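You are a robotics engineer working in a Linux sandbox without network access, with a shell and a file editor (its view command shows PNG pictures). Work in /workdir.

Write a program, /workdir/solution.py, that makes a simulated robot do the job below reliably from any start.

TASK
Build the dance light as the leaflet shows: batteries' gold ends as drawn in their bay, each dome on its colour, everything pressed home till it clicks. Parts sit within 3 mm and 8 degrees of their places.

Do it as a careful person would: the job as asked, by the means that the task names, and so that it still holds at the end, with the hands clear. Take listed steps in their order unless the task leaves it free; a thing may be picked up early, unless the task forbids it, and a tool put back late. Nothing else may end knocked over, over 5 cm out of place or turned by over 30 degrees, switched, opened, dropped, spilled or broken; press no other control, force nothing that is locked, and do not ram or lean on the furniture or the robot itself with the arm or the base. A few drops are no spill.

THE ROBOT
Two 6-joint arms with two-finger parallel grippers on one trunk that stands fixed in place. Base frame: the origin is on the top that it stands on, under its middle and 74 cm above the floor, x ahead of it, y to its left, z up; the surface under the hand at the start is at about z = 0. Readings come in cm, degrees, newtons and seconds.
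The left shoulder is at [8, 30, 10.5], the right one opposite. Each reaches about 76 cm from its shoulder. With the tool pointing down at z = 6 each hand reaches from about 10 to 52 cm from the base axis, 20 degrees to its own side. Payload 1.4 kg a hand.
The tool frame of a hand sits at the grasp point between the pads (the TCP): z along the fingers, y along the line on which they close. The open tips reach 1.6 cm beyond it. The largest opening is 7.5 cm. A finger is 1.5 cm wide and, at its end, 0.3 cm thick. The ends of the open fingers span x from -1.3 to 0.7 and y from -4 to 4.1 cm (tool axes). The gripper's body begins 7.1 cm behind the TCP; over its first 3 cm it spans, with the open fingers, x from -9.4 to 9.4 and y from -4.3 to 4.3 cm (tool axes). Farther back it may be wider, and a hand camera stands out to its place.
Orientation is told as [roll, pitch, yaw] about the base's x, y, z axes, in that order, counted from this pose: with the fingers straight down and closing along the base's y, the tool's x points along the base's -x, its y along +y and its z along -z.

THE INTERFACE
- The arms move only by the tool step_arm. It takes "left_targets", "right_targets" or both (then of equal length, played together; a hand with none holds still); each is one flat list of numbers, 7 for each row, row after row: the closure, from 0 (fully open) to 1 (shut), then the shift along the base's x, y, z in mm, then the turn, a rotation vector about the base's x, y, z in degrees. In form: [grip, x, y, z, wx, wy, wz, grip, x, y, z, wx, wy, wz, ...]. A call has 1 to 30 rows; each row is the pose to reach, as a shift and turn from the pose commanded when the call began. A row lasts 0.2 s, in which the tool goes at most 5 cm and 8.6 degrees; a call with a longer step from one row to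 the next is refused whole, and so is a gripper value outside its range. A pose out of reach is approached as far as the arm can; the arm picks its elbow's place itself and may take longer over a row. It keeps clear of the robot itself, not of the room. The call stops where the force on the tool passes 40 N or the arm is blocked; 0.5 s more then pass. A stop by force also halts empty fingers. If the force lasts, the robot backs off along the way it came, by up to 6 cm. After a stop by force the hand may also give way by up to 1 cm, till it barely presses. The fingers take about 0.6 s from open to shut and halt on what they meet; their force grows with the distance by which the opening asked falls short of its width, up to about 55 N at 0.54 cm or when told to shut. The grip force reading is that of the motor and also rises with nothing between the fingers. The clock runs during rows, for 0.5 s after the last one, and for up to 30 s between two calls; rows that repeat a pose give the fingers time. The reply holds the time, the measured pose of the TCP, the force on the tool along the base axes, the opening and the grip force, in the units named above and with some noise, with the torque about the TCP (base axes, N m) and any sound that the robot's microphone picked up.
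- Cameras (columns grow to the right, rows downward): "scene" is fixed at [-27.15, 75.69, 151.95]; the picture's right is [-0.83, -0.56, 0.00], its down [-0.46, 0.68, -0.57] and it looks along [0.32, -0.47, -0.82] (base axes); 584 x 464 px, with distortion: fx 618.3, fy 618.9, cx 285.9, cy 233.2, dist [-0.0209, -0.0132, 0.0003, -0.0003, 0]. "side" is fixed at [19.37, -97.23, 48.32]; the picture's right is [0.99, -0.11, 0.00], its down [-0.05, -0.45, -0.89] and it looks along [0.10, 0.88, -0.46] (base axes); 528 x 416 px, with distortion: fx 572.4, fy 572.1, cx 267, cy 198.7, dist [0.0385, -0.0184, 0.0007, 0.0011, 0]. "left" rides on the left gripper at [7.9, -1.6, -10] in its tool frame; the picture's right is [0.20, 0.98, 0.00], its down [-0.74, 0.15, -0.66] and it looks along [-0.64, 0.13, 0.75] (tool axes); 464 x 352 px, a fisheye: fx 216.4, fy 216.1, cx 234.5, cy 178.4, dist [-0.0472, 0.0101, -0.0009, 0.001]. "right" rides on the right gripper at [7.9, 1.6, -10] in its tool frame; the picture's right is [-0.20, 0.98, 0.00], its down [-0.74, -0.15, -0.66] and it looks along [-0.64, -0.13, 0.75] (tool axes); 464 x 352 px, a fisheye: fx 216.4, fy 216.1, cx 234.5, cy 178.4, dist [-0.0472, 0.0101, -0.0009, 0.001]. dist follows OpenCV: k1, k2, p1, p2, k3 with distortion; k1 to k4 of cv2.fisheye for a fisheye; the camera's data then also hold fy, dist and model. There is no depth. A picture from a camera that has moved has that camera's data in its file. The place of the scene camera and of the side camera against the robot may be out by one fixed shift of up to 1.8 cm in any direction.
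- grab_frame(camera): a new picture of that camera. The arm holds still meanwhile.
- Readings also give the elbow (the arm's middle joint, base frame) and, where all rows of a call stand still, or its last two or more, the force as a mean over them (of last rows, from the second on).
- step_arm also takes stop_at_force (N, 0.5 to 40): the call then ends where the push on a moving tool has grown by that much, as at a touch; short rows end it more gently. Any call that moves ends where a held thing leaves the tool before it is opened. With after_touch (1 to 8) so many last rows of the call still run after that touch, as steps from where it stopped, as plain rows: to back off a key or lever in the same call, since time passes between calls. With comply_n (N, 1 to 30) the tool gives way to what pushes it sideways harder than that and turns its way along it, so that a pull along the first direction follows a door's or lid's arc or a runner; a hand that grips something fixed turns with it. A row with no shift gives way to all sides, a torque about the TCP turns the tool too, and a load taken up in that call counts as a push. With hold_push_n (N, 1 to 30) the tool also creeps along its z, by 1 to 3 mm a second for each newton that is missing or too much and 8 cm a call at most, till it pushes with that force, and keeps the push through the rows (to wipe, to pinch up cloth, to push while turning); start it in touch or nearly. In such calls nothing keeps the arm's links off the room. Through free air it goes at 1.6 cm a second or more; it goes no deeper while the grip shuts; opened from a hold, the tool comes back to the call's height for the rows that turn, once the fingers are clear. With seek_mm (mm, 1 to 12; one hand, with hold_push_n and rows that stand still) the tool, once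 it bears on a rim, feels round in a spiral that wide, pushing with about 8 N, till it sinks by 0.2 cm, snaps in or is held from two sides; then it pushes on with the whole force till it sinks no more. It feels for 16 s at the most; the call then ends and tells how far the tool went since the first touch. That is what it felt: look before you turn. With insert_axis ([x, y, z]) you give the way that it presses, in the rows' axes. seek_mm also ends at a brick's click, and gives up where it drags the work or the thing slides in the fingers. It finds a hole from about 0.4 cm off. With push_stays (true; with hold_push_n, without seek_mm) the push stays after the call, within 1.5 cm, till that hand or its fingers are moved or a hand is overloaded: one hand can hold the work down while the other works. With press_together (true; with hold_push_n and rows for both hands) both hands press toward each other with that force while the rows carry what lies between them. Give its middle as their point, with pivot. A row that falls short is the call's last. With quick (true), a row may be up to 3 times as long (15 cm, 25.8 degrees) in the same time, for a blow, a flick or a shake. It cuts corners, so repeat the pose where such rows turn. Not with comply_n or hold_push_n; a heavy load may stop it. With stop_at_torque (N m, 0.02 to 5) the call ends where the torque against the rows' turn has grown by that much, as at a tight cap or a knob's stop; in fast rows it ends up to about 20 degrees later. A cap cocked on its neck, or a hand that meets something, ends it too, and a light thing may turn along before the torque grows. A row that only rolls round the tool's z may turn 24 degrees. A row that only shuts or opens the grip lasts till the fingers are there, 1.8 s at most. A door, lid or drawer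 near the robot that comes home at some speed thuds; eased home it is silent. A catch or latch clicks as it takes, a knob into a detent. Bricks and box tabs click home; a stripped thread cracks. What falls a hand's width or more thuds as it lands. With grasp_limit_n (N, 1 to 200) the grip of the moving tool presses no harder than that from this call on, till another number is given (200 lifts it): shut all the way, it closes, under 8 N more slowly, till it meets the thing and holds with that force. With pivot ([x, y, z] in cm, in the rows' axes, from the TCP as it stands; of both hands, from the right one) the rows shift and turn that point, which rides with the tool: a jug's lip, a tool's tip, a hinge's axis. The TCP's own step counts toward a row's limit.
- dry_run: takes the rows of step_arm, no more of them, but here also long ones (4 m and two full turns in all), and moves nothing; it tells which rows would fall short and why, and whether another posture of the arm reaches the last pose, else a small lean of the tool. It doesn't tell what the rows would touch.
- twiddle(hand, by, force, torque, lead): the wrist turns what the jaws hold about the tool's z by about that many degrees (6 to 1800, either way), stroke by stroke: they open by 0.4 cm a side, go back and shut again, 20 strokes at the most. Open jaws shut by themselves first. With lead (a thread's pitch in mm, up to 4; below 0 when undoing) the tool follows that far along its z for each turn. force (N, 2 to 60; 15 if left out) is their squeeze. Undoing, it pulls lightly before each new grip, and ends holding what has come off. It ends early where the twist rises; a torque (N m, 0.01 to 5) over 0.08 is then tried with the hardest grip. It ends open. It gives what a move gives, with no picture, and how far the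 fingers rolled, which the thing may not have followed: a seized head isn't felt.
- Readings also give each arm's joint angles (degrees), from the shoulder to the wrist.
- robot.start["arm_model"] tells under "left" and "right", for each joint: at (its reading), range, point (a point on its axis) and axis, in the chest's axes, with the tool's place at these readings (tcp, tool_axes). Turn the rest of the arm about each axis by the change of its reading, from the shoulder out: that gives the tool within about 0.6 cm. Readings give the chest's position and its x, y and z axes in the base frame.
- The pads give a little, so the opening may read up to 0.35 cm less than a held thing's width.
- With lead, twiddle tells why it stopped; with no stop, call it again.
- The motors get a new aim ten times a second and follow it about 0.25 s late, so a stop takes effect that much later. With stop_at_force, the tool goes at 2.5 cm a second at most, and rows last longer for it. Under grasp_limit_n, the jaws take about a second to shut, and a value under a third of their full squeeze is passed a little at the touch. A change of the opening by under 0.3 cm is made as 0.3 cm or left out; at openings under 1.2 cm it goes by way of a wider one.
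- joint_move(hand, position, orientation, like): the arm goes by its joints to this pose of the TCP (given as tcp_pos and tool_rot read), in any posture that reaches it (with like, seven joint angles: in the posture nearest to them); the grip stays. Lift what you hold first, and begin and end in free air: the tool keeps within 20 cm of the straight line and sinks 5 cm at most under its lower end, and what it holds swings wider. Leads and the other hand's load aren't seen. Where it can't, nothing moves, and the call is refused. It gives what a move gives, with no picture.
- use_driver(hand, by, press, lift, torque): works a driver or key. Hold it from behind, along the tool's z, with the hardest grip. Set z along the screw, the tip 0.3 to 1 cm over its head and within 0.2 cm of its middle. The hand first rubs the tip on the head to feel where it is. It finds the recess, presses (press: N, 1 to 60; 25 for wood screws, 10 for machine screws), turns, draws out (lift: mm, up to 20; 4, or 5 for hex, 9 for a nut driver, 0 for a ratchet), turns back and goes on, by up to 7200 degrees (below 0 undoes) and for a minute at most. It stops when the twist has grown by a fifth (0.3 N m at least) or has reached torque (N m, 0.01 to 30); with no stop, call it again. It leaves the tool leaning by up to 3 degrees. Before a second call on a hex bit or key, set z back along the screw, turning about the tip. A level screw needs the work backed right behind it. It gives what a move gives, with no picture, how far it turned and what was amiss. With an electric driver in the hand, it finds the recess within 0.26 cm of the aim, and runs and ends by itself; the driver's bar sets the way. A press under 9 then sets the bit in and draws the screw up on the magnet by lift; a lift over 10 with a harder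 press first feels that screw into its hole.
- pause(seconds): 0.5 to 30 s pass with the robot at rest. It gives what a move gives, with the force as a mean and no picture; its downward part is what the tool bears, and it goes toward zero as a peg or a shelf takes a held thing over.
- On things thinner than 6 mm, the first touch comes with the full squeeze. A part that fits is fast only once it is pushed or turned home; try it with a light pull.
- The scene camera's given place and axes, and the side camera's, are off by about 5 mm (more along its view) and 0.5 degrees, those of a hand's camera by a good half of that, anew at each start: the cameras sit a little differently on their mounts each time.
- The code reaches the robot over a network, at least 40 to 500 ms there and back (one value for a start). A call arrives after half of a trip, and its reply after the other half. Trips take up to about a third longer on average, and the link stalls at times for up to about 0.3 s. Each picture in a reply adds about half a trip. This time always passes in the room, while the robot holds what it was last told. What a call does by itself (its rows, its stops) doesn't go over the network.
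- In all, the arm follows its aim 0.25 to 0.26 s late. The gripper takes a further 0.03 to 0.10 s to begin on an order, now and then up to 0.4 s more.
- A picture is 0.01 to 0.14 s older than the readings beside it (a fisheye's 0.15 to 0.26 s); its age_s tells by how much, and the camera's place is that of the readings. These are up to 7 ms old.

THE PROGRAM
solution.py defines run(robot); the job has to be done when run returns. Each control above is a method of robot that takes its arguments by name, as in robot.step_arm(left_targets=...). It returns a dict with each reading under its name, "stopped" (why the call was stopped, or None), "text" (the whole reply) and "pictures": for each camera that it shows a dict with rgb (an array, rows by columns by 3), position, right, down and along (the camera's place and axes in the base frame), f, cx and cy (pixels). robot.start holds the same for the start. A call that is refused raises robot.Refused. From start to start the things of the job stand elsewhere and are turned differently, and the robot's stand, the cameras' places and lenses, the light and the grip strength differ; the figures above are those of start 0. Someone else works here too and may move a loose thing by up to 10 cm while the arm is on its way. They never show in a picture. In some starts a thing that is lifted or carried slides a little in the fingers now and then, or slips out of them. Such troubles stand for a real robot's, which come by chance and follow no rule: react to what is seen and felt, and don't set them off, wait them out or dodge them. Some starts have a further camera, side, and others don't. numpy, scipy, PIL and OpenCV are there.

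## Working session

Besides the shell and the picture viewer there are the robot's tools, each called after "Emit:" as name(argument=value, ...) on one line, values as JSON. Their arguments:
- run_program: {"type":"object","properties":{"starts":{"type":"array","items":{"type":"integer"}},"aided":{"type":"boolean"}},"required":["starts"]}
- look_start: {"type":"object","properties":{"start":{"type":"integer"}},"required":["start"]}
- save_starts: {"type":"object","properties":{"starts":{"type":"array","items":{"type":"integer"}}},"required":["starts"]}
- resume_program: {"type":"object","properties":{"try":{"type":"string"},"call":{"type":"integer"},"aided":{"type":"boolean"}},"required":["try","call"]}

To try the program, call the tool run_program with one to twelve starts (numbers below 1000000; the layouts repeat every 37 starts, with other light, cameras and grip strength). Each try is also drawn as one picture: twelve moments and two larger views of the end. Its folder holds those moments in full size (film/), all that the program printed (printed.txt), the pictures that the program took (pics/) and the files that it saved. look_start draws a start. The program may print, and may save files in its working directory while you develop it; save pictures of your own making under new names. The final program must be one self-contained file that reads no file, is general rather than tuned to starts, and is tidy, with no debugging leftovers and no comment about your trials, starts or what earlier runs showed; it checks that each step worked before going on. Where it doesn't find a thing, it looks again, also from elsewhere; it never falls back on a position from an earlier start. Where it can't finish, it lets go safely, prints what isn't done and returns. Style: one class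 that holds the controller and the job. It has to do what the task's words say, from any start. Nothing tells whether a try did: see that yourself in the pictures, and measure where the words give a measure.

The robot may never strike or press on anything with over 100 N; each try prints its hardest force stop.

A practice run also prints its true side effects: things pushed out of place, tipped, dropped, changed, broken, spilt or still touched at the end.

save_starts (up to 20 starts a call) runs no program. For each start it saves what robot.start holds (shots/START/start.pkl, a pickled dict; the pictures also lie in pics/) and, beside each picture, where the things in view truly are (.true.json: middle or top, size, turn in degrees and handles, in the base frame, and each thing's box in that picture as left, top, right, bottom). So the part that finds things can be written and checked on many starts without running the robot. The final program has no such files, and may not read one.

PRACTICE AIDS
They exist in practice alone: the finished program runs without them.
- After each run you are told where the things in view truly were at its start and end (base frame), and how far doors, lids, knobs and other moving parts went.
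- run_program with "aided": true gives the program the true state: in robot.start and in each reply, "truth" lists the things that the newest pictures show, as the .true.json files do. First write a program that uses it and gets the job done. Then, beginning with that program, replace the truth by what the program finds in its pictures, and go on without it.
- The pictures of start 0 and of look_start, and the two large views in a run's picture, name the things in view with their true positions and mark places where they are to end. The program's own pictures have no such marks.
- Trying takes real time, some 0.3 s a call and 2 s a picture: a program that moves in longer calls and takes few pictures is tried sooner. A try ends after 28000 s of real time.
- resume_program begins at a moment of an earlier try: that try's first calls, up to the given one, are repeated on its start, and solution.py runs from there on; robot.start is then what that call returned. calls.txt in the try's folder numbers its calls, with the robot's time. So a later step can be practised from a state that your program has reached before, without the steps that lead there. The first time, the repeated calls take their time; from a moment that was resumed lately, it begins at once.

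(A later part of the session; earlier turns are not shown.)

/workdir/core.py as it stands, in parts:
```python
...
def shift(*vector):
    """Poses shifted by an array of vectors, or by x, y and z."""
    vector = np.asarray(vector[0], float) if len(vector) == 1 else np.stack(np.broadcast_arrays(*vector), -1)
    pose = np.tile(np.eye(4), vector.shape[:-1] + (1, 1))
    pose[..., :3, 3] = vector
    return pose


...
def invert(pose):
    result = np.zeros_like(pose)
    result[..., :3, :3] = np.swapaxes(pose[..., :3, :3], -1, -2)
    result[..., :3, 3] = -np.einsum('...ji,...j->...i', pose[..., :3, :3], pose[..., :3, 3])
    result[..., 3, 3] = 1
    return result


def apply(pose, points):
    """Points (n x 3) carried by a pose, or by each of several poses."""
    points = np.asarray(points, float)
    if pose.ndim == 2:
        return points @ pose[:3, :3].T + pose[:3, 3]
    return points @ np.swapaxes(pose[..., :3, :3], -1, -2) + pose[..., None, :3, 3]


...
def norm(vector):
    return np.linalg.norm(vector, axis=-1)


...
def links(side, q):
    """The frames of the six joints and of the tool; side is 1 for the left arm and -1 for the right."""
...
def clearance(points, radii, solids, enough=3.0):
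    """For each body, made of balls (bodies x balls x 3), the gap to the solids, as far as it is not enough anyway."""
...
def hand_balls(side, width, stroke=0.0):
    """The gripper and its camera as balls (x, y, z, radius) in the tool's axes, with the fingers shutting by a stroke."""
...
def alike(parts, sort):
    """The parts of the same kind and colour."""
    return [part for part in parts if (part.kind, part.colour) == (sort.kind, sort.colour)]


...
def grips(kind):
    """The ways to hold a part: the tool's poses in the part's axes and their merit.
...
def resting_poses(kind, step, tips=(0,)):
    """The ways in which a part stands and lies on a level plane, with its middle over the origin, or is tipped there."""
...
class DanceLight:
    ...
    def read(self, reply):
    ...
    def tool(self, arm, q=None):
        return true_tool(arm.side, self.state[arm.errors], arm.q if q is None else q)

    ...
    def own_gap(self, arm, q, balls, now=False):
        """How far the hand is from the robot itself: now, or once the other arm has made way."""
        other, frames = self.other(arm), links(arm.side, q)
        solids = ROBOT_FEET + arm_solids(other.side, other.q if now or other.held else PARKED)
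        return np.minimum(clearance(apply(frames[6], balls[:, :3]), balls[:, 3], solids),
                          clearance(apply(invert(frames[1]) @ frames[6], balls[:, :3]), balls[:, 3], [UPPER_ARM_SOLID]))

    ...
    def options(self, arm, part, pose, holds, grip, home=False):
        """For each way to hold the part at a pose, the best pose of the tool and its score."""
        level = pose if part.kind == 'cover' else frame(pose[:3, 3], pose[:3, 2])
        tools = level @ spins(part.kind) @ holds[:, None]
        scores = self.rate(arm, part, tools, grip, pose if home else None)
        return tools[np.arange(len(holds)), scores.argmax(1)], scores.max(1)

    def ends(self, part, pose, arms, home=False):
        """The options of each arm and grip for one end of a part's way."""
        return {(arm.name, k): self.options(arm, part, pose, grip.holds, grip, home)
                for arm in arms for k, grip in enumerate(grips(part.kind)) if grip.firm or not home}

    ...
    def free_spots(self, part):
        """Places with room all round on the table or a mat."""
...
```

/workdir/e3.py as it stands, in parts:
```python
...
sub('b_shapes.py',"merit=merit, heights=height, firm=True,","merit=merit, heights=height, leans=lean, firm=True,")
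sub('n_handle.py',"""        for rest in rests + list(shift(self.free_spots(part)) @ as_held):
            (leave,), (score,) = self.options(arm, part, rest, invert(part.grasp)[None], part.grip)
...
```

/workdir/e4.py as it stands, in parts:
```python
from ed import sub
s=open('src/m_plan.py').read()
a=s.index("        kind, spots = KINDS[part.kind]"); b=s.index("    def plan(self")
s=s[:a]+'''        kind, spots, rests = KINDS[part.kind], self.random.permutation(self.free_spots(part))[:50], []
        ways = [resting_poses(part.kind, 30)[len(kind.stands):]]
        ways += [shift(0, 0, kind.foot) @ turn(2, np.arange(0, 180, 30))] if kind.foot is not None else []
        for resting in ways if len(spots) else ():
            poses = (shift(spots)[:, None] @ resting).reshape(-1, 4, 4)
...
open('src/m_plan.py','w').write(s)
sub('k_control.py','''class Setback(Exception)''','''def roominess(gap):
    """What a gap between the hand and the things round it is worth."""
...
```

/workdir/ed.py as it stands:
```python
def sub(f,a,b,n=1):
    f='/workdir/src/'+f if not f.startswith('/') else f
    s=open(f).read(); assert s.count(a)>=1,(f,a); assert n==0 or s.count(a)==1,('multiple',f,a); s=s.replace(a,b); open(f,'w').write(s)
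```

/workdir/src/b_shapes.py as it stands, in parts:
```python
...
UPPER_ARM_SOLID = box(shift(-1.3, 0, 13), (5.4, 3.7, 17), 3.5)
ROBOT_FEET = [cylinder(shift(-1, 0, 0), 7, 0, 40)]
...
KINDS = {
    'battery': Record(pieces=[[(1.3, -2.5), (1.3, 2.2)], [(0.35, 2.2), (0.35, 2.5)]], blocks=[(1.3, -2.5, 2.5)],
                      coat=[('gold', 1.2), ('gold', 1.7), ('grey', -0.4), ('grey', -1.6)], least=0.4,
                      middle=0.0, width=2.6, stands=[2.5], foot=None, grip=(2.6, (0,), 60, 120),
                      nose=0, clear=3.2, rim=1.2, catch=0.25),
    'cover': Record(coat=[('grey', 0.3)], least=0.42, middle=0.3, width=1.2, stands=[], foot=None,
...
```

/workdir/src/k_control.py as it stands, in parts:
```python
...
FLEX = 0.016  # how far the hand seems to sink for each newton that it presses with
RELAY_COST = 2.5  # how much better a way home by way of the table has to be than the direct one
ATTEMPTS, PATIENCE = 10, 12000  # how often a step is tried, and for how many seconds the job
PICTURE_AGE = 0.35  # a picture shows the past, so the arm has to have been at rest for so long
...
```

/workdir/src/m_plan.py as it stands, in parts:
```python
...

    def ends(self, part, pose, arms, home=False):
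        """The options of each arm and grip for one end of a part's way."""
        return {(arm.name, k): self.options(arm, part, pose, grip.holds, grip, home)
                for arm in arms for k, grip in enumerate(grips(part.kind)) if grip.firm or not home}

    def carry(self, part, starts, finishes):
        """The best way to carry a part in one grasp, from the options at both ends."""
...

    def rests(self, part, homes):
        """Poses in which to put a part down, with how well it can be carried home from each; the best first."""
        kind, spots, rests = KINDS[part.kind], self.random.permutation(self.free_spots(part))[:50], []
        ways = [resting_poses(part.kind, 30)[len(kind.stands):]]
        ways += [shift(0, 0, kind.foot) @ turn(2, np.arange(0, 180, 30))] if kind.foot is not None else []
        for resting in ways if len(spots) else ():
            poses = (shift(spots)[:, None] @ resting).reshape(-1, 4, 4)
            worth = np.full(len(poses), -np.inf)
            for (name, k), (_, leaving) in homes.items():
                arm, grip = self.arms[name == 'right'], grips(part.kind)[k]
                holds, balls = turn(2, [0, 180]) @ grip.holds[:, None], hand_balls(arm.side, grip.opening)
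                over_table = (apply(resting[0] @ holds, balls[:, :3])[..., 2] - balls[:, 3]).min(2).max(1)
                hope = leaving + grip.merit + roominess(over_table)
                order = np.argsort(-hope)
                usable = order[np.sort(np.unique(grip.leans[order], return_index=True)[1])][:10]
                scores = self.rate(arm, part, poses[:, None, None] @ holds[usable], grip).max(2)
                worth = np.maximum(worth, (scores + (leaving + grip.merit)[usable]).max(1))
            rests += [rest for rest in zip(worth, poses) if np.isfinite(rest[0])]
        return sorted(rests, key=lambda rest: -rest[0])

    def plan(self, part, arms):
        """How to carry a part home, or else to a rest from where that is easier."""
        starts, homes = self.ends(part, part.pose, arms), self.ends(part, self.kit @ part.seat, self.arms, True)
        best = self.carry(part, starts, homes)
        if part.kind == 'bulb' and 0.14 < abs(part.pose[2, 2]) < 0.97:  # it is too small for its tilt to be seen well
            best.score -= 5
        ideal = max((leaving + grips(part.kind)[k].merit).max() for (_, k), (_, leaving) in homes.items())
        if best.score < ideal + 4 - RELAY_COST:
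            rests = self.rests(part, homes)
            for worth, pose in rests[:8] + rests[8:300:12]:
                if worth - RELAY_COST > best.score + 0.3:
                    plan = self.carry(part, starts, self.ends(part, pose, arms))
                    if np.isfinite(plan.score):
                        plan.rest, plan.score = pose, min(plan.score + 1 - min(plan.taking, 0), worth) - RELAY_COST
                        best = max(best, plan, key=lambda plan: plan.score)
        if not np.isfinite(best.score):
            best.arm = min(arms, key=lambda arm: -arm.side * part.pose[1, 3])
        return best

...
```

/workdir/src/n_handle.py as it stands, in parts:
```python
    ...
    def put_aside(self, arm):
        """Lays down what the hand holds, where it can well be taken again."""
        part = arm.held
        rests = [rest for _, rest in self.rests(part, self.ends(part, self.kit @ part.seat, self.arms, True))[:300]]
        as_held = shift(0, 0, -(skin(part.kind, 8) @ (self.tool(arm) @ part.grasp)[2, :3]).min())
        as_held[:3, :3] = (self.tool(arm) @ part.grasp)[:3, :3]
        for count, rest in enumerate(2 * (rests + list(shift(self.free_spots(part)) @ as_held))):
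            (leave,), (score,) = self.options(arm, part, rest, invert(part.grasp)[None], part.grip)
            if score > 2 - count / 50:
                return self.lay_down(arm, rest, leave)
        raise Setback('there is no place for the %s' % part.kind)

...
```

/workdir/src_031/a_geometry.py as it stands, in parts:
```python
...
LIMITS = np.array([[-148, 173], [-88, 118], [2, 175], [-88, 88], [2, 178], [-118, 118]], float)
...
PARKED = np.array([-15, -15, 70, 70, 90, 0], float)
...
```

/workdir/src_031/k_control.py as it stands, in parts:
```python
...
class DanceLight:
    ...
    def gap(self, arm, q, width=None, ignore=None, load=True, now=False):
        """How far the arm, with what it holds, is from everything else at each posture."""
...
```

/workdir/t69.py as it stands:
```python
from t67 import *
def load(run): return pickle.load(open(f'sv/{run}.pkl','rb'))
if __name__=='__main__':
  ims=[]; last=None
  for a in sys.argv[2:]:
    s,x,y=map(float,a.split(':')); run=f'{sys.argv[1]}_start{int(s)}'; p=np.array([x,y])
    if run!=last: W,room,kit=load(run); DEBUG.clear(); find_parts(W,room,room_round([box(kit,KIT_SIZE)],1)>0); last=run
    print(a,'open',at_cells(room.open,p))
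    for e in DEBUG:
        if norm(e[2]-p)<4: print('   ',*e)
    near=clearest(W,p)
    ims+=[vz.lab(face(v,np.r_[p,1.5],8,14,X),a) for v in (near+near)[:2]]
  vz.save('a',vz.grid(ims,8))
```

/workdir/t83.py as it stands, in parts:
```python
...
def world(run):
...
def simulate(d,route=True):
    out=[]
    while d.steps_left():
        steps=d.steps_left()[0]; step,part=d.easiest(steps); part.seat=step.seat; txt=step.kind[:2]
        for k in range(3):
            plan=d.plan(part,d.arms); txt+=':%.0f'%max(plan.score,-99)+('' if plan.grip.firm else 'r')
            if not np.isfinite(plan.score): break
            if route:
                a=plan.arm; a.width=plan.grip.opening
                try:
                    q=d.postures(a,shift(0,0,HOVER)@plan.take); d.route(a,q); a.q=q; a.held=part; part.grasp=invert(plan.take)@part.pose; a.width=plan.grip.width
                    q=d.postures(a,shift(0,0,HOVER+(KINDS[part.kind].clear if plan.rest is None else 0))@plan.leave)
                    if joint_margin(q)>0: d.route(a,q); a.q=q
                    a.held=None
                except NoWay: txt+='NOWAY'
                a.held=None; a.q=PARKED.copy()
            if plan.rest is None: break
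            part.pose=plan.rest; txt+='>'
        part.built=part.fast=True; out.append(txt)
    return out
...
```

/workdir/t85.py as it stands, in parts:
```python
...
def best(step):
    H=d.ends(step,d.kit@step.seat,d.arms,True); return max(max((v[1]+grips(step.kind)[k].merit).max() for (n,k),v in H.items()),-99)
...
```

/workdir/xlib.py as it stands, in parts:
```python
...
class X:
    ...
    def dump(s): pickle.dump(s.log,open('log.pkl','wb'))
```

```bash
cd /workdir; export OMP_NUM_THREADS=1 OPENBLAS_NUM_THREADS=1; cat > t87.py <<'E'
from t83 import *
np.set_printoptions(linewidth=200,precision=2,suppress=True)
d=world('031_start'+sys.argv[1]); kind=sys.argv[2]; si={'bulb':2,'dome':3,'knob':4}[kind]
for st in d.stages[:si]:
    for step in st:
        p=[p for p in alike(d.parts,step) if not p.built][0]; p.seat=step.seat; p.built=p.fast=True
g=grips(kind)[0]
step=d.stages[si][int(sys.argv[3])]; p=[p for p in alike(d.parts,step)][0]; p.seat=step.seat
homes=[d.ends(p, d.kit @ s.seat, d.arms, True) for s in d.stages[si]]
sp=d.free_spots(p); sp=sp[np.argmin(norm(sp[:,:2]-[30,-25]))]; print(sp)
lying=shift(sp)@resting_poses(kind,30)[len(KINDS[kind].stands):]
T=np.array([d.options(d.arms[1],p,ps,g.holds,g)[1] for ps in lying])
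for i in range(len(g.holds)):
    if 20<=abs(g.leans[i])<=80 and g.heights[i]==g.heights[0]:
        print('%4d'%g.leans[i],'m%.1f'%g.merit[i],'home',np.array([max(h['left',0][1][i],h['right',0][1][i]) for h in homes]).round(1),'take',T[:,i].round(1))
E
python3 t87.py 26 bulb 0; python3 t87.py 26 dome 0
```

```text
[ 26.  -24.    0.8]
 -80 m0.0 home [-inf -inf -inf -inf -inf -inf] take [ 3.9 -1.5  2.5  3.9  3.9  2.3 -inf -inf -4.   3.9  3.9  3.9]
 -80 m0.9 home [-inf -inf -inf -inf -inf -inf] take [ 2.9 -1.6  2.4  2.9  2.9  1.2 -inf -inf -7.9  2.9  2.9  2.9]
 -80 m2.4 home [-inf -inf -inf -inf -inf -inf] take [-2.2 -2.2 -2.2 -2.2 -2.3 -4.  -inf -inf -inf -2.3 -2.2 -2.2]
 -75 m0.0 home [-inf -inf -inf -inf -inf -inf] take [-2.3  2.2 -3.1  3.5  3.5  2.5 -inf -inf  1.9  3.5  3.5  3.5]
 -75 m0.9 home [-inf -inf -inf -inf -inf -inf] take [-5.  -0.9 -inf  2.5  2.5  1.5 -inf -inf  0.9  2.5  2.5  2.5]
 -75 m2.4 home [-inf -inf -inf -inf -inf -inf] take [-inf -inf -inf -3.6 -3.6 -4.7 -inf -inf -5.3 -3.6 -3.6 -3.6]
 -70 m0.0 home [-inf -inf -inf -inf -inf -inf] take [-0.1 -inf -inf  3.1  3.1  2.9 -inf -inf  2.2  3.1  2.5  2.7]
 -70 m0.9 home [-inf -inf -inf -inf -inf -inf] take [ 0.3 -inf -inf  1.5  1.5  1.2 -inf -inf  0.5  1.5  0.1  0. ]
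 -70 m2.4 home [-inf -inf -inf -inf -inf -inf] take [-4.8 -inf -inf -4.8 -4.8 -5.2 -inf -inf -5.8 -4.8 -inf -inf]
 -65 m0.0 home [-inf -inf -inf -inf -inf -inf] take [-inf -inf -inf -inf  2.8  2.8 -inf -inf  2.5  2.8 -6.9 -8. ]
 -65 m0.9 home [-inf -inf -inf -inf -inf -inf] take [-inf -inf -inf -inf  0.3  0.3 -inf -inf -0.   0.3 -inf -inf]
 -65 m2.4 home [-inf -inf -inf -inf -inf -inf] take [-inf -inf -inf -inf -inf -inf -inf -inf -inf -inf -inf -inf]
 -60 m0.0 home [-inf -inf -inf -inf -inf -inf] take [-inf -inf -inf -inf  2.5  2.4 -inf -inf  2.4  2.5 -inf -inf]
 -60 m0.9 home [-inf -inf -inf -inf -inf -inf] take [-inf -inf -inf -inf -0.8 -0.8 -inf -inf -0.8 -0.8 -inf -inf]
 -60 m2.4 home [-inf -inf -inf -inf -inf -inf] take [-inf -inf -inf -inf -inf -inf -inf -inf -inf -inf -inf -inf]
 -55 m0.0 home [-inf -inf -inf -inf -inf -inf] take [-inf -inf -inf -inf -inf -inf -inf -inf  1.6  1.6 -inf -inf]
 -55 m0.9 home [-inf -inf -inf -inf -inf -inf] take [-inf -inf -inf -inf -inf -inf -inf -inf -1.7 -1.7 -inf -inf]
 -55 m2.4 home [-inf -inf -inf -inf -inf -inf] take [-inf -inf -inf -inf -inf -inf -inf -inf -inf -inf -inf -inf]
 -50 m0.0 home [-inf -inf -inf -inf -inf -inf] take [-inf -inf -inf -inf -inf -inf -inf -inf  0.6  0.7 -inf -inf]
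 -50 m0.9 home [-inf -inf -inf -inf -inf -inf] take [-inf -inf -inf -inf -inf -inf -inf -inf -2.5 -2.4 -inf -inf]
 -50 m2.4 home [-inf -inf -inf -inf -inf -inf] take [-inf -inf -inf -inf -inf -inf -inf -inf -inf -inf -inf -inf]
 -45 m0.0 home [-inf -inf -inf -inf -inf -inf] take [-inf -inf -inf -inf -inf -inf -inf -inf -inf -inf -inf -inf]
 -45 m0.9 home [-inf -inf -inf -inf -inf -inf] take [-inf -inf -inf -inf -inf -inf -inf -inf -inf -inf -inf -inf]
 -45 m2.4 home [-inf -inf -inf -inf -inf -inf] take [-inf -inf -inf -inf -inf -inf -inf -inf -inf -inf -inf -inf]
 -40 m0.0 home [-inf -inf -inf -inf -inf -inf] take [-inf -inf -inf -inf -inf -inf -inf -inf -inf -inf -inf -inf]
 -40 m0.9 home [-inf -inf -inf -inf -inf -inf] take [-inf -inf -inf -inf -inf -inf -inf -inf -inf -inf -inf -inf]
 -40 m2.4 home [-inf -inf -inf -inf -inf -inf] take [-inf -inf -inf -inf -inf -inf -inf -inf -inf -inf -inf -inf]
 -35 m0.0 home [-inf -inf -inf -inf -inf -inf] take [-inf -inf -inf -inf -inf -inf -inf -inf -inf -inf -inf -inf]
 -35 m0.9 home [-inf -inf -inf -inf -inf -inf] take [-inf -inf -inf -inf -inf -inf -inf -inf -inf -inf -inf -inf]
 -35 m2.4 home [-inf -inf -inf -inf -inf -inf] take [-inf -inf -inf -inf -inf -inf -inf -inf -inf -inf -inf -inf]
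 -30 m0.0 home [-inf -inf -inf -inf -inf -inf] take [-inf -inf -inf -inf -inf -inf -inf -inf -inf -inf -inf -inf]
 -30 m0.9 home [-inf -inf -inf -inf -inf -inf] take [-inf -inf -inf -inf -inf -inf -inf -inf -inf -inf -inf -inf]
 -30 m2.4 home [-inf -inf -inf -inf -inf -inf] take [-inf -inf -inf -inf -inf -inf -inf -inf -inf -inf -inf -inf]
 -25 m0.0 home [-inf -inf -inf -inf -inf -inf] take [-inf -inf -inf -inf -inf -inf -inf -inf -inf -inf -inf -inf]
 -25 m0.9 home [-inf -inf -inf -inf -inf -inf] take [-inf -inf -inf -inf -inf -inf -inf -inf -inf -inf -inf -inf]
 -25 m2.4 home [-inf -inf -inf -inf -inf -inf] take [-inf -inf -inf -inf -inf -inf -inf -inf -inf -inf -inf -inf]
 -20 m0.0 home [1.5 1.5 1.5 1.6 1.6 1.6] take [-inf -inf -inf -inf -inf -inf -inf -inf -inf -inf -inf -inf]
 -20 m0.9 home [0.5 0.5 0.5 0.6 0.6 0.6] take [-inf -inf -inf -inf -inf -inf -inf -inf -inf -inf -inf -inf]
 -20 m2.4 home [-3.4 -3.4 -3.4 -3.4 -3.4 -3.4] take [-inf -inf -inf -inf -inf -inf -inf -inf -inf -inf -inf -inf]
  20 m0.0 home [3.3 3.4 3.4 3.4 3.4 3.4] take [-inf -inf -inf -inf -inf -inf -inf -inf -inf -inf -inf -inf]
  20 m0.9 home [2.3 2.4 2.4 2.4 2.4 2.4] take [-inf -inf -inf -inf -inf -inf -inf -inf -inf -inf -inf -inf]
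  20 m2.4 home [-1.5 -1.5 -1.5 -1.5 -1.5 -1.5] take [-inf -inf -inf -inf -inf -inf -inf -inf -inf -inf -inf -inf]
  25 m0.0 home [3.  3.  2.9 2.9 2.9 2.9] take [-inf -inf -inf -inf -inf -inf -inf -inf -inf -inf -inf -inf]
  25 m0.9 home [2. 2. 2. 2. 2. 2.] take [-inf -inf -inf -inf -inf -inf -inf -inf -inf -inf -inf -inf]
  25 m2.4 home [-2.6 -2.6 -2.6 -2.6 -2.6 -2.6] take [-inf -inf -inf -inf -inf -inf -inf -inf -inf -inf -inf -inf]
  30 m0.0 home [2.5 2.5 2.5 2.5 2.5 2.5] take [-inf -inf -inf -inf -inf -inf -inf -inf -inf -inf -inf -inf]
  30 m0.9 home [1.6 1.6 1.6 1.6 1.6 1.6] take [-inf -inf -inf -inf -inf -inf -inf -inf -inf -inf -inf -inf]
  30 m2.4 home [-3.6 -3.5 -3.5 -3.5 -3.6 -3.6] take [-inf -inf -inf -inf -inf -inf -inf -inf -inf -inf -inf -inf]
  35 m0.0 home [2.1 2.1 2.  2.1 2.1 2.1] take [-inf -inf -inf -inf -inf -inf -inf -inf -inf -inf -inf -inf]
  35 m0.9 home [1.2 1.2 1.2 1.3 1.3 1.3] take [-inf -inf -inf -inf -inf -inf -inf -inf -inf -inf -inf -inf]
  35 m2.4 home [-4.3 -4.3 -4.3 -4.2 -4.2 -4.2] take [-inf -inf -inf -inf -inf -inf -inf -inf -inf -inf -inf -inf]
  40 m0.0 home [1.7 1.8 1.2 1.6 1.8 1.7] take [-inf -inf -inf -inf -inf -inf -1.9 -inf -0.9 -1.4 -inf -inf]
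  40 m0.9 home [ 0.3  0.5 -0.   0.3  0.5  0.4] take [-inf -inf -inf -inf -inf -inf -4.5 -inf -3.5 -3.9 -inf -inf]
  40 m2.4 home [-4.7 -4.7 -4.9 -4.9 -4.7 -4.7] take [-inf -inf -inf -inf -inf -inf -inf -inf -inf -inf -inf -inf]
  45 m0.0 home [-2.   0.3  0.5  1.2  1.5  1.4] take [-inf -inf -inf -inf -inf -inf -0.5 -inf -0.2 -0.2 -inf -inf]
  45 m0.9 home [-4.2 -1.4 -1.1 -0.6 -0.3 -0.3] take [-inf -inf -inf -inf -inf -inf -3.4 -inf -3.1 -3.  -inf -inf]
  45 m2.4 home [-9.5 -6.  -5.8 -5.3 -5.  -5.1] take [-inf -inf -inf -inf -inf -inf -inf -inf -inf -inf -inf -inf]
  50 m0.0 home [-1.3 -0.5 -0.1  0.6  1.1  1.1] take [-inf -inf -inf -inf  0.7  0.6  0.6 -inf  0.6  0.7 -inf -inf]
  50 m0.9 home [-3.2 -2.4 -2.4 -2.  -0.8 -0.9] take [-inf -inf -inf -inf -2.4 -2.5 -2.5 -4.4 -2.5 -2.4 -inf -inf]
  50 m2.4 home [-8.5 -6.5 -6.6 -6.4 -5.2 -5.2] take [-inf -inf -inf -inf -inf -inf -inf -inf -inf -inf -inf -inf]
  55 m0.0 home [-inf -1.2 -1.  -inf  1.   0.9] take [-inf -inf -inf -inf  1.6  1.6  1.6  1.6  1.6  1.6 -inf -inf]
  55 m0.9 home [-inf -3.3 -3.1 -inf -1.  -1.1] take [-inf -inf -inf -inf -1.7 -1.7 -1.7 -1.7 -1.7 -1.7 -inf -inf]
  55 m2.4 home [-inf -7.  -6.9 -inf -5.2 -5.3] take [-inf -inf -inf -inf -inf -inf -inf -inf -inf -inf -inf -inf]
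  60 m0.0 home [-inf -inf -4.7 -inf -0.5 -1.6] take [-inf -inf -inf -inf  2.4  2.4  2.4 -8.4  2.4  2.4 -inf -inf]
  60 m0.9 home [-inf -inf -6.7 -inf -2.5 -4.8] take [-inf -inf -inf -inf -0.8 -0.8 -0.8 -inf -0.8 -0.8 -inf -inf]
  60 m2.4 home [-inf -inf -inf -inf -5.8 -inf] take [-inf -inf -inf -inf -inf -inf -inf -inf -inf -inf -inf -inf]
  65 m0.0 home [-inf -inf -inf -inf -inf -inf] take [-inf -inf -inf -7.9  2.8  2.8  2.8 -1.1  2.8  2.8  1.4 -inf]
  65 m0.9 home [-inf -inf -inf -inf -inf -inf] take [-inf -inf -inf -inf  0.3  0.3  0.3  0.1  0.3  0.3 -1.1 -inf]
  65 m2.4 home [-inf -inf -inf -inf -inf -inf] take [-inf -inf -inf -inf -inf -inf -inf -inf -inf -inf -inf -inf]
  70 m0.0 home [-inf -inf -inf -inf -inf -inf] take [-inf -inf -inf  2.   3.1  3.1  3.1  3.1  3.1  3.1  2.5 -inf]
  70 m0.9 home [-inf -inf -inf -inf -inf -inf] take [-inf -inf -inf  0.4  1.5  1.5  1.5  1.5  1.5  1.5  0.9 -inf]
  70 m2.4 home [-inf -inf -inf -inf -inf -inf] take [-inf -inf -inf -5.9 -4.8 -4.8 -4.8 -4.8 -4.8 -4.8 -5.4 -inf]
  75 m0.0 home [-inf -inf -inf -inf -inf -inf] take [-inf -inf -inf  3.2  3.5  3.5  3.5  3.5  3.5  3.5  3.5 -inf]
  75 m0.9 home [-inf -inf -inf -inf -inf -inf] take [-inf -inf -inf  2.2  2.5  2.5  2.5  2.5  2.5  2.5  2.5 -inf]
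  75 m2.4 home [-inf -inf -inf -inf -inf -inf] take [-inf -inf -inf -3.9 -3.6 -3.6 -3.6 -3.6 -3.6 -3.6 -3.6 -inf]
  80 m0.0 home [-inf -inf -inf -inf -inf -inf] take [-inf -inf -inf  3.9  3.9  3.9  3.9  3.9  3.9  3.9  3.9 -inf]
  80 m0.9 home [-inf -inf -inf -inf -inf -inf] take [-inf -inf -inf  2.9  2.9  2.9  2.9  2.9  2.9  2.9  2.9 -inf]
  80 m2.4 home [-inf -inf -inf -inf -inf -inf] take [-inf -inf -inf -2.3 -2.3 -2.3 -2.3 -2.3 -2.3 -2.3 -2.3 -inf]
[ 30.  -24.    0.8]
 -80 m0.0 home [-inf -inf -inf -inf -inf -inf] take [ 3.2 -1.6  3.5  0.9  3.2 -6.1 -inf -inf  1.6  5.4  5.4  5.2]
 -80 m0.9 home [-inf -inf -inf -inf -inf -inf] take [ 2.7 -4.2  3.3  1.3  2.7 -6.2 -inf -inf  1.1  5.2  5.2  5.1]
 -80 m2.4 home [-inf -inf -inf -inf -inf -inf] take [ 1.  -5.9  3.1  2.   1.  -inf -inf -inf -0.6  5.   5.   5. ]
 -75 m0.0 home [-inf -inf -inf -inf -inf -inf] take [ 3.9 -4.2  3.2 -0.1  3.2 -inf -inf -inf  2.   5.3  5.3  5.3]
 -75 m0.9 home [-inf -inf -inf -inf -inf -inf] take [ 3.7 -7.7  2.5  0.8  2.3 -inf -inf -inf  1.1  5.2  5.2  5.2]
 -75 m2.4 home [-inf -inf -inf -inf -inf -inf] take [ 3.4 -6.9  2.8  0.7  0.6 -inf -inf -inf -0.6  4.9  4.9  4.9]
 -70 m0.0 home [-inf -inf -inf -inf -inf -inf] take [ 2.4 -7.4  2.5  1.   2.9 -inf -inf -inf  4.   5.3  5.3  5.2]
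 -70 m0.9 home [-inf -inf -inf -inf -inf -inf] take [ 1.7 -inf  2.   1.2  2.  -inf -inf -inf  3.8  5.1  5.1  5.1]
 -70 m2.4 home [-inf -inf -inf -inf -inf -inf] take [ 2.  -inf  1.1 -0.5 -0.5 -inf -inf -inf  3.5  4.9  4.9  4.9]
 -65 m0.0 home [-inf -inf -inf -inf -inf -inf] take [ 1.2 -inf  1.6 -1.4  2.6  4.  -inf -inf  4.4  5.2  5.2  4.3]
 -65 m0.9 home [-inf -inf -inf -inf -inf -inf] take [ 0.4 -inf  1.3 -1.9  1.7  3.9 -inf -inf  4.3  5.1  5.1  4.3]
 -65 m2.4 home [-inf -inf -inf -inf -inf -inf] take [-2.7 -inf -1.1 -2.2 -1.5  3.6 -inf -inf  4.   4.8  4.8  4. ]
 -60 m0.0 home [-inf -inf -inf -inf -inf -inf] take [-inf -inf  0.5 -7.4  1.9  4.5 -inf -inf  4.9  5.2  5.2  1.8]
 -60 m0.9 home [-inf -inf -inf -inf -inf -inf] take [-inf -inf  0.4 -7.8  1.   4.3 -inf -inf  4.7  5.   5.   0.9]
 -60 m2.4 home [-inf -inf -inf -inf -inf -inf] take [-inf -inf -2.6 -7.9 -4.2  4.  -inf -inf  4.4  4.8  4.8 -2. ]
 -55 m0.0 home [-inf -inf -inf -inf -inf -inf] take [-inf -inf -2.1 -6.8 -inf  4.9 -inf -inf  5.1  5.1  5.1  0.7]
 -55 m0.9 home [-inf -inf -inf -inf -inf -inf] take [-inf -inf -2.8 -7.2 -inf  4.7 -inf -inf  5.   5.   5.  -0. ]
 -55 m2.4 home [-inf -inf -inf -inf -inf -inf] take [-inf -inf -3.6 -inf -inf  4.4 -inf -inf  4.8  4.8  4.8 -4. ]
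 -50 m0.0 home [-inf -inf -inf -inf -inf -inf] take [-inf -inf -inf -inf -inf  2.9 -inf -inf  5.1  5.1  4.7 -inf]
 -50 m0.9 home [-inf -inf -inf -inf -inf -inf] take [-inf -inf -inf -inf -inf  1.6 -inf -inf  5.   5.   4.6 -inf]
 -50 m2.4 home [-inf -inf -inf -inf -inf -inf] take [-inf -inf -inf -inf -inf -3.6 -inf -inf  4.7  4.7  4.4 -inf]
 -45 m0.0 home [-inf -inf -inf -inf -inf -inf] take [-inf -inf -inf -inf -inf -inf -inf -inf -0.4 -0.4 -1.3 -inf]
 -45 m0.9 home [-inf -inf -inf -inf -inf -inf] take [-inf -inf -inf -inf -inf -5.5 -inf -inf -3.3 -3.3 -4.1 -inf]
 -45 m2.4 home [-inf -inf -inf -inf -inf -inf] take [-inf -inf -inf -inf -inf -inf -inf -inf -inf -inf -inf -inf]
 -40 m0.0 home [-inf -inf -inf -inf -inf -inf] take [-inf -inf -inf -inf -inf -inf -inf -inf -inf -inf -inf -inf]
 -40 m0.9 home [-inf -inf -inf -inf -inf -inf] take [-inf -inf -inf -inf -inf -inf -inf -inf -inf -inf -inf -inf]
 -40 m2.4 home [-inf -inf -inf -inf -inf -inf] take [-inf -inf -inf -inf -inf -inf -inf -inf -inf -inf -inf -inf]
 -35 m0.0 home [-inf -inf -inf -inf -inf -inf] take [-inf -inf -inf -inf -inf -inf -inf -inf -inf -inf -inf -inf]
 -35 m0.9 home [-inf -inf -inf -inf -inf -inf] take [-inf -inf -inf -inf -inf -inf -inf -inf -inf -inf -inf -inf]
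 -35 m2.4 home [-inf -inf -inf -inf -inf -inf] take [-inf -inf -inf -inf -inf -inf -inf -inf -inf -inf -inf -inf]
 -30 m0.0 home [-inf -inf -inf -inf -inf -inf] take [-inf -inf -inf -inf -inf -inf -inf -inf -inf -inf -inf -inf]
 -30 m0.9 home [-inf -inf -inf -inf -inf -inf] take [-inf -inf -inf -inf -inf -inf -inf -inf -inf -inf -inf -inf]
 -30 m2.4 home [-inf -inf -inf -inf -inf -inf] take [-inf -inf -inf -inf -inf -inf -inf -inf -inf -inf -inf -inf]
 -25 m0.0 home [-inf -inf -inf -inf -inf -inf] take [-inf -inf -inf -inf -inf -inf -inf -inf -inf -inf -inf -inf]
 -25 m0.9 home [-inf -inf -inf -inf -inf -inf] take [-inf -inf -inf -inf -inf -inf -inf -inf -inf -inf -inf -inf]
 -25 m2.4 home [-inf -inf -inf -inf -inf -inf] take [-inf -inf -inf -inf -inf -inf -inf -inf -inf -inf -inf -inf]
 -20 m0.0 home [2.2 2.3 2.3 2.3 2.3 2.3] take [-inf -inf -inf -inf -inf -inf -inf -inf -inf -inf -inf -inf]
 -20 m0.9 home [2.2 2.2 2.2 2.2 2.2 2.2] take [-inf -inf -inf -inf -inf -inf -inf -inf -inf -inf -inf -inf]
 -20 m2.4 home [2.1 2.1 2.1 2.1 2.1 2.1] take [-inf -inf -inf -inf -inf -inf -inf -inf -inf -inf -inf -inf]
  20 m0.0 home [4.  4.2 4.1 4.1 4.1 4.2] take [-inf -inf -inf -inf -inf -inf -inf -inf -inf -inf -inf -inf]
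  20 m0.9 home [3.9 4.1 4.  4.  4.1 4.1] take [-inf -inf -inf -inf -inf -inf -inf -inf -inf -inf -inf -inf]
  20 m2.4 home [3.3 4.  3.9 3.9 4.  4. ] take [-inf -inf -inf -inf -inf -inf -inf -inf -inf -inf -inf -inf]
  25 m0.0 home [4.  4.  4.  4.  4.  3.8] take [-inf -inf -inf -inf -inf -inf -inf -inf -inf -inf -inf -inf]
  25 m0.9 home [4.  4.  3.9 3.9 3.9 3.7] take [-inf -inf -inf -inf -inf -inf -inf -inf -inf -inf -inf -inf]
  25 m2.4 home [3.7 3.1 3.7 3.7 3.7 3.5] take [-inf -inf -inf -inf -inf -inf -inf -inf -inf -inf -inf -inf]
  30 m0.0 home [2.1 3.5 3.9 3.9 3.8 3.6] take [-inf -inf -inf -inf -inf -inf -inf -inf -inf -inf -inf -inf]
  30 m0.9 home [1.  3.3 3.8 3.8 3.7 3.5] take [-inf -inf -inf -inf -inf -inf -inf -inf -inf -inf -inf -inf]
  30 m2.4 home [-0.5  3.1  3.5  3.5  3.4  3.2] take [-inf -inf -inf -inf -inf -inf -inf -inf -inf -inf -inf -inf]
  35 m0.0 home [-0.4  3.3  3.4  3.7  3.7  3.4] take [-inf -inf -inf -inf -inf -inf -inf -inf  1.2  0.8 -inf -inf]
  35 m0.9 home [-2.6  3.1  3.   3.5  3.5  3.2] take [-inf -inf -inf -inf -inf -inf -inf -inf  0.6  0.2 -inf -inf]
  35 m2.4 home [-3.2  2.9  2.8  3.   3.3  3. ] take [-inf -inf -inf -inf -inf -inf -inf -inf -3.2 -3.5 -inf -inf]
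  40 m0.0 home [-2.8  2.9  3.   3.3  3.5  3.3] take [-inf -inf -inf -inf -inf -inf  4.6  4.7  5.   5.  -inf -inf]
  40 m0.9 home [-3.3  2.7  2.8  3.   3.2  3. ] take [-inf -inf -inf -inf -inf -inf  4.2  4.3  4.9  4.9 -inf -inf]
  40 m2.4 home [-5.1  2.7  2.7  2.8  3.   2.8] take [-inf -inf -inf -inf -inf -inf  3.1  3.1  4.6  4.6 -inf -inf]
  45 m0.0 home [-8.4  2.1  2.1  2.2  3.3  3.1] take [-inf -inf -inf -inf  1.6 -1.9  5.1  5.1  5.1  5.1 -inf -inf]
  45 m0.9 home [-9.9  1.9  1.9  1.5  3.1  2.8] take [-inf -inf -inf -inf  0.8 -2.9  4.9  4.9  4.9  5.  -inf -inf]
  45 m2.4 home [-14.1   2.    1.8  -1.2   2.8   2.7] take [-inf -inf -inf -inf -5.2 -4.1  4.6  4.6  4.6  4.6 -inf -inf]
  50 m0.0 home [-9.6  1.4  1.4 -inf  3.   2.9] take [-inf -inf -inf -inf  1.8  5.   5.1  5.1  5.1  5.1 -inf -inf]
  50 m0.9 home [-11.6   0.6   1.3  -inf   2.8   2.8] take [-inf -inf -inf -inf   1.   5.   5.   5.   5.   5. -inf -inf]
  50 m2.4 home [-12.5  -0.7   1.3  -inf   2.7   2.4] take [-inf -inf -inf -inf -3.3  4.7  4.7  4.7  4.7  4.7 -inf -inf]
  55 m0.0 home [-inf -1.2  0.6 -inf  2.3  0.9] take [-inf -inf -inf -inf  2.   5.   5.1  5.1  5.1  5.1 -inf -inf]
  55 m0.9 home [-inf -3.3  0.1 -inf  1.8 -1.4] take [-inf -inf -inf -inf  1.2  5.   5.   5.   5.   5.  -inf -inf]
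  55 m2.4 home [-inf -7.  -1.4 -inf  1.3 -5.2] take [-inf -inf -inf -inf -2.9  4.8  4.8  4.8  4.8  4.8 -inf -inf]
  60 m0.0 home [-inf -inf -4.7 -inf  0.5 -5.1] take [-inf -inf -inf  0.1  2.3  5.2  5.2  5.2  5.2  5.2  0.8 -inf]
  60 m0.9 home [-inf -inf -6.7 -inf  0.  -7.9] take [-inf -inf -inf -0.4  1.4  5.   5.   5.   5.   5.  -0.1 -inf]
  60 m2.4 home [-inf -inf -inf -inf -1.9 -inf] take [-inf -inf -inf -3.4 -2.3  4.8  4.8  4.8  4.8  4.8 -3.7 -inf]
  65 m0.0 home [-inf -inf -inf -inf -inf -inf] take [-inf -inf -inf  4.   2.6  4.9  5.2  5.1  5.2  5.2  2.5 -inf]
  65 m0.9 home [-inf -inf -inf -inf -inf -inf] take [-inf -inf -inf  3.9  1.7  4.8  5.1  5.   5.1  5.1  1.5 -inf]
  65 m2.4 home [-inf -inf -inf -inf -inf -inf] take [-inf -inf -inf  3.7 -1.5  4.3  4.8  4.8  4.8  4.8 -2.4 -inf]
  70 m0.0 home [-inf -inf -inf -inf -inf -inf] take [-inf -inf -inf  4.7  2.9  4.7  5.   2.9  5.3  5.3  1.4 -inf]
  70 m0.9 home [-inf -inf -inf -inf -inf -inf] take [-inf -inf -inf  4.6  2.   3.9  5.   2.   5.1  5.1  0.5 -inf]
  70 m2.4 home [-inf -inf -inf -inf -inf -inf] take [-inf -inf -inf  4.4 -0.5  3.1  4.9 -0.5  4.9  4.9 -2.  -inf]
  75 m0.0 home [-inf -inf -inf -inf -inf -inf] take [-inf -inf -inf  5.3  3.6  4.9  4.3  3.2  5.1  4.8  2.4 -inf]
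  75 m0.9 home [-inf -inf -inf -inf -inf -inf] take [-inf -inf -inf  5.2  3.8  4.5  4.1  2.3  5.   4.6  2.4 -inf]
  75 m2.4 home [-inf -inf -inf -inf -inf -inf] take [-inf -inf -inf  4.9  4.2  3.9  3.9  0.7  4.9  4.2  2.  -inf]
  80 m0.0 home [-inf -inf -inf -inf -inf -inf] take [-inf -inf -inf  5.4  5.2  5.   3.5  1.3  3.7  1.5  3.2 -inf]
  80 m0.9 home [-inf -inf -inf -inf -inf -inf] take [-inf -inf -inf  5.2  5.2  5.   3.5  1.4  3.5  1.   2.7 -inf]
  80 m2.4 home [-inf -inf -inf -inf -inf -inf] take [-inf -inf -inf  5.   5.   5.   3.5  1.   2.9  0.3  1.  -inf]
```

```bash
cd /workdir; export OMP_NUM_THREADS=1 OPENBLAS_NUM_THREADS=1; python3 - <<'E'
from ed import sub
sub('m_plan.py','''    def ends(self, part, pose, arms, home=False):
        """The options of each arm and grip for one end of a part's way."""
        return {(arm.name, k): self.options(arm, part, pose, grip.holds, grip, home)
                for arm in arms for k, grip in enumerate(grips(part.kind)) if grip.firm or not home}
''','''    def ends(self, part, pose, arms, home=False, starts=None):
        """The options of each arm and grip for one end of a part's way; only those that are usable at the other, if given."""
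        def usable(holds, key):
            return holds if starts is None else np.where(starts[key][1][:, None, None] > -8, holds, np.nan)
        return {(arm.name, k): self.options(arm, part, pose, usable(grip.holds, (arm.name, k)), grip, home)
                for arm in arms for k, grip in enumerate(grips(part.kind)) if grip.firm or not home}
''')
sub('m_plan.py','''        """Poses in which to put a part down, with how well it can be carried home from each; the best first."""
        kind, spots, rests = KINDS[part.kind], self.random.permutation(self.free_spots(part))[:50], []
''','''        """Poses in which to lay or stand a part, with how well it can be carried home from each; the best first."""
        kind, spots, rests = KINDS[part.kind], self.random.permutation(self.free_spots(part))[:50], []
''')
sub('m_plan.py','''            rests += [rest for rest in zip(worth, poses) if np.isfinite(rest[0])]
        return sorted(rests, key=lambda rest: -rest[0])
''','''            order = np.argsort(-worth)[:np.isfinite(worth).sum()]
            rests += [(worth[k], poses[k]) for k in np.r_[order[:4], order[4:40:4], order[40::most]]]
        return sorted(rests, key=lambda rest: -rest[0])
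'''.replace('40::most','40::stride'))
sub('m_plan.py','def rests(self, part, homes):','def rests(self, part, homes, stride):')
sub('m_plan.py','''        if best.score < ideal + 4 - RELAY_COST:
            rests = self.rests(part, homes)
            for worth, pose in rests[:8] + rests[8:300:12]:
                if worth - RELAY_COST > best.score + 0.3:
                    plan = self.carry(part, starts, self.ends(part, pose, arms))
''','''        if best.score < min(ideal + 4 - RELAY_COST, GOOD_ENOUGH):
            for worth, pose in self.rests(part, homes, 40):
                if worth - RELAY_COST > best.score + 0.3:
                    plan = self.carry(part, starts, self.ends(part, pose, arms, starts=starts))
''')
sub('k_control.py','''RELAY_COST = 2.5  # how much better a way home by way of the table has to be than the direct one
''','''RELAY_COST, GOOD_ENOUGH = 2.5, 6.5  # what putting a part down on its way costs, and the score at which no plan needs that
''')
sub('n_handle.py','self.arms, True))[:300]]','self.arms, True), 3)]')
E
python3 build.py;  (python3 t83.py '031_start1?' > o1.txt 2>&1 &  python3 t83.py '031_start[2-9]*' > o2.txt 2>&1; wait); cat o1.txt o2.txt
```

```text
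10 50s ba:10 ba:9 co:9 bu:11 bu:5 bu:5 bu:4 bu:4 bu:-2>:1 do:6 do:7>:10 do:5>:10 do:8>:10 do:6>:8 do:7>:12 kn:11 sp:14 ba:9>:12
11 51s ba:7 ba:7>:10 co:11 bu:4 bu:2 bu:-2r>:0 bu:0>:3 bu:-1>:2 bu:-1>:1 do:10 do:10 do:9 do:5>:7 do:7>:10 do:7>:10 kn:10 sp:13 ba:11
12 54s ba:10 ba:10 co:12 bu:5 bu:3 bu:3 bu:3 bu:-1>:2 bu:-0>:2 do:10 do:10>:12 do:8>:12 do:7>:10 do:4>:10>:12 do:7>:10 kn:10 sp:14 ba:12
13 54s ba:8>:10 ba:8>:10 co:12 bu:11 bu:2 bu:1>:3 bu:-1>:2 bu:-1>:2 bu:1r>:3 do:9 do:7>:10 do:7>:10 do:6>:9 do:7>:12 do:7>:10 kn:11 sp:14 ba:8>:12
14 42s ba:9 ba:8>:10 co:10 bu:10 bu:2 bu:-1>:1 bu:-1>:1 bu:-1>:1 bu:-1r>:1 do:10 do:5>:8 do:8>:11 do:7>:10 do:7>:12 do:7>:12 kn:10 sp:14 ba:12
3 42s ba:10 ba:9 co:11 bu:5 bu:4 bu:4 bu:0>:3 bu:-1>:1 bu:-1>:2 do:10 do:9 do:9 do:7>:10 do:7>:10 do:7>:10 kn:4>:7>:11 sp:12 ba:12
4 58s ba:10 ba:7>:10 co:9 bu:4 bu:3 bu:3 bu:1>:3 bu:-2>:1 bu:-1>:2 do:10 do:7>:9 do:7>:10 do:7>:10 do:3r>:10>:12 do:9>:12 kn:10 sp:14 ba:12
6 50s ba:7 ba:7>:10 co:12 bu:3 bu:1 bu:-0 bu:-1>:1 bu:-1>:1 bu:-1r>:2 do:10 do:8 do:7>:10 do:4>:10>:12 do:7>:10 do:10>:12 kn:11 sp:13 ba:12
9 40s ba:10 ba:10 co:10 bu:7 bu:4 bu:2 bu:-0>:2 bu:-1>:1 bu:-1r>:2 do:10 do:8 do:7 do:7>:10 do:7>:10 do:7>:12 kn:8>:11 sp:13 ba:11
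26 62s ba:7 ba:7>:10 co:5 bu:4 bu:1>:3 bu:-2r>:1 bu:-1>:2 bu:-1>:1 bu:-1>:2 do:7 do:7>:10 do:3>:12 do:2>:12 do:8>:10 do:7>:10NOWAY kn:10 sp:13 ba:12
27 62s ba:8 ba:5>:10 co:11 bu:10 bu:4 bu:2 bu:-1>:2 bu:-1r>:2 bu:-1r>:2 do:9NOWAY do:3>:10>:12 do:6>:9 do:8>:12 do:7>:10 do:7>:10 kn:8 sp:14 ba:4r>:8
34 61s ba:10 ba:10 co:11 bu:3NOWAY bu:3 bu:2 bu:1 bu:-1>:2 bu:-1>:1 do:10 do:7NOWAY do:7>:10 do:7>:10 do:7>:10 do:5>:8 kn:8 sp:13 ba:9>:12
```

```bash
cd /workdir; export OMP_NUM_THREADS=1 OPENBLAS_NUM_THREADS=1; python3 - <<'E'
s=open('t83.py').read()
s=s.replace("except NoWay: txt+='NOWAY'","except NoWay: txt+='NOWAY'; print('noway',part.kind,'held' if a.held else 'empty',a.name,a.q.round(0),q.round(0),d.gap(a,np.array([a.q,q]),now=True),d.own_gap(a,np.array([a.q,q]),hand_balls(a.side,a.width),True),plan.take[:3,3],plan.take[:3,2],plan.leave[:3,3]); pickle.dump((d.parts,a,q),open('noway%s.pkl'%txt[:2],'wb'))")
open('t83.py','w').write(s)
E
(python3 t83.py '031_start34' > o1.txt 2>&1 &  python3 t83.py '031_start2?' > o2.txt 2>&1; wait); cat o1.txt o2.txt
```

```text
noway bulb held left [-18.  10. 113.  30.  93.   7.] [ 98.  -2. 144.  55. 148. -73.] [1.71 1.06] [3.   1.06] [41.53 42.67  2.63] [ 0.45  0.21 -0.87] [19.   11.05  6.4 ]
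noway dome held left [ 43.  46.  57.  78.  54. -86.] [ 96.  -9. 141.  59. 144. -79.] [2.28 1.19] [3.   1.19] [35.25 -6.23  2.98] [-0.37 -0.43 -0.82] [19.38 11.05  6.12]
34 67s ba:10 ba:10 co:11 bu:3NOWAY bu:3 bu:2 bu:1 bu:-1>:2 bu:-1>:1 do:10 do:7NOWAY do:7>:10 do:7>:10 do:7>:10 do:5>:8 kn:8 sp:13 ba:9>:12
noway dome held left [ 61.  42.  67.  65.  42. -89.] [120. -18. 137.  70. 130. -67.] [2.5  1.76] [3.   1.76] [ 20.6  -13.66   2.78] [-0.66 -0.38 -0.64] [12.55 13.12  6.29]
26 70s ba:7 ba:7>:10 co:5 bu:4 bu:1>:3 bu:-2r>:1 bu:-1>:2 bu:-1>:1 bu:-1>:2 do:7 do:7>:10 do:3>:12 do:2>:12 do:8>:10 do:7>:10NOWAY kn:10 sp:13 ba:12
noway dome held left [ 69.  39.  74.  50. 136.  62.] [107.  -8. 130.  76. 126. -67.] [1.95 0.72] [3.   0.72] [ 30.56 -13.26   2.84] [ 0.77  0.02 -0.64] [12.48 10.62  6.29]
27 72s ba:8 ba:5>:10 co:11 bu:10 bu:4 bu:2 bu:-1>:2 bu:-1r>:2 bu:-1r>:2 do:9NOWAY do:3>:10>:12 do:6>:9 do:8>:12 do:7>:10 do:7>:10 kn:8 sp:14 ba:4r>:8
```

```bash
cd /workdir; export OMP_NUM_THREADS=1 OPENBLAS_NUM_THREADS=1; cat > t84.py <<'E'
from t83 import *
np.set_printoptions(linewidth=200,precision=2,suppress=True)
d=world('031_start34'); d.parts,a,q=pickle.load(open('nowaybu.pkl','rb')); d.arms[0]=a
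for t in (0,.05,.1,.2,.3,.5,.7,1):
    p=(q+t*(PARKED-q))[None]; fr=links(a.side,p); b=hand_balls(a.side,a.width)
    print(t,p.round(0),d.gap(a,p,now=True),clearance(apply(fr[6],b[:,:3]),b[:,3],ROBOT_FEET),clearance(apply(invert(fr[1])@fr[6],b[:,:3]),b[:,3],[UPPER_ARM_SOLID]),d.tool(a,p)[0,:3,3],d.tool(a,p)[0,:3,2])
print(LIMITS.T,PARKED)
E
python3 t84.py
```

```text
0 [[ 98.  -2. 144.  55. 148. -73.]] [1.06] [1.06] [3.] [19.   11.05  9.55] [ 0.87  0.   -0.5 ]
0.05 [[ 92.  -2. 140.  55. 145. -69.]] [-0.35] [-0.35] [3.] [20.42 11.36 10.01] [ 0.83  0.06 -0.55]
0.1 [[ 87.  -3. 136.  56. 142. -66.]] [-0.74] [-0.74] [3.] [21.86 11.77 10.55] [ 0.8   0.11 -0.6 ]
0.2 [[ 76.  -4. 129.  58. 137. -58.]] [1.67] [1.67] [3.] [24.77 12.91 11.91] [ 0.71  0.18 -0.68]
0.3 [[ 64.  -6. 122.  59. 131. -51.]] [3.] [3.] [3.] [27.65 14.55 13.69] [ 0.64  0.2  -0.74]
0.5 [[ 42.  -8. 107.  62. 119. -36.]] [3.] [3.] [3.] [32.9  19.39 18.66] [ 0.58  0.15 -0.8 ]
0.7 [[ 19. -11.  92.  65. 107. -22.]] [3.] [3.] [3.] [36.19 26.42 25.61] [ 0.64  0.11 -0.76]
1 [[-15. -15.  70.  70.  90.   0.]] [3.] [3.] [3.] [33.94 37.99 38.79] [ 0.82  0.23 -0.52]
[[-148.  -88.    2.  -88.    2. -118.]
 [ 173.  118.  175.   88.  178.  118.]] [-15. -15.  70.  70.  90.   0.]
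```

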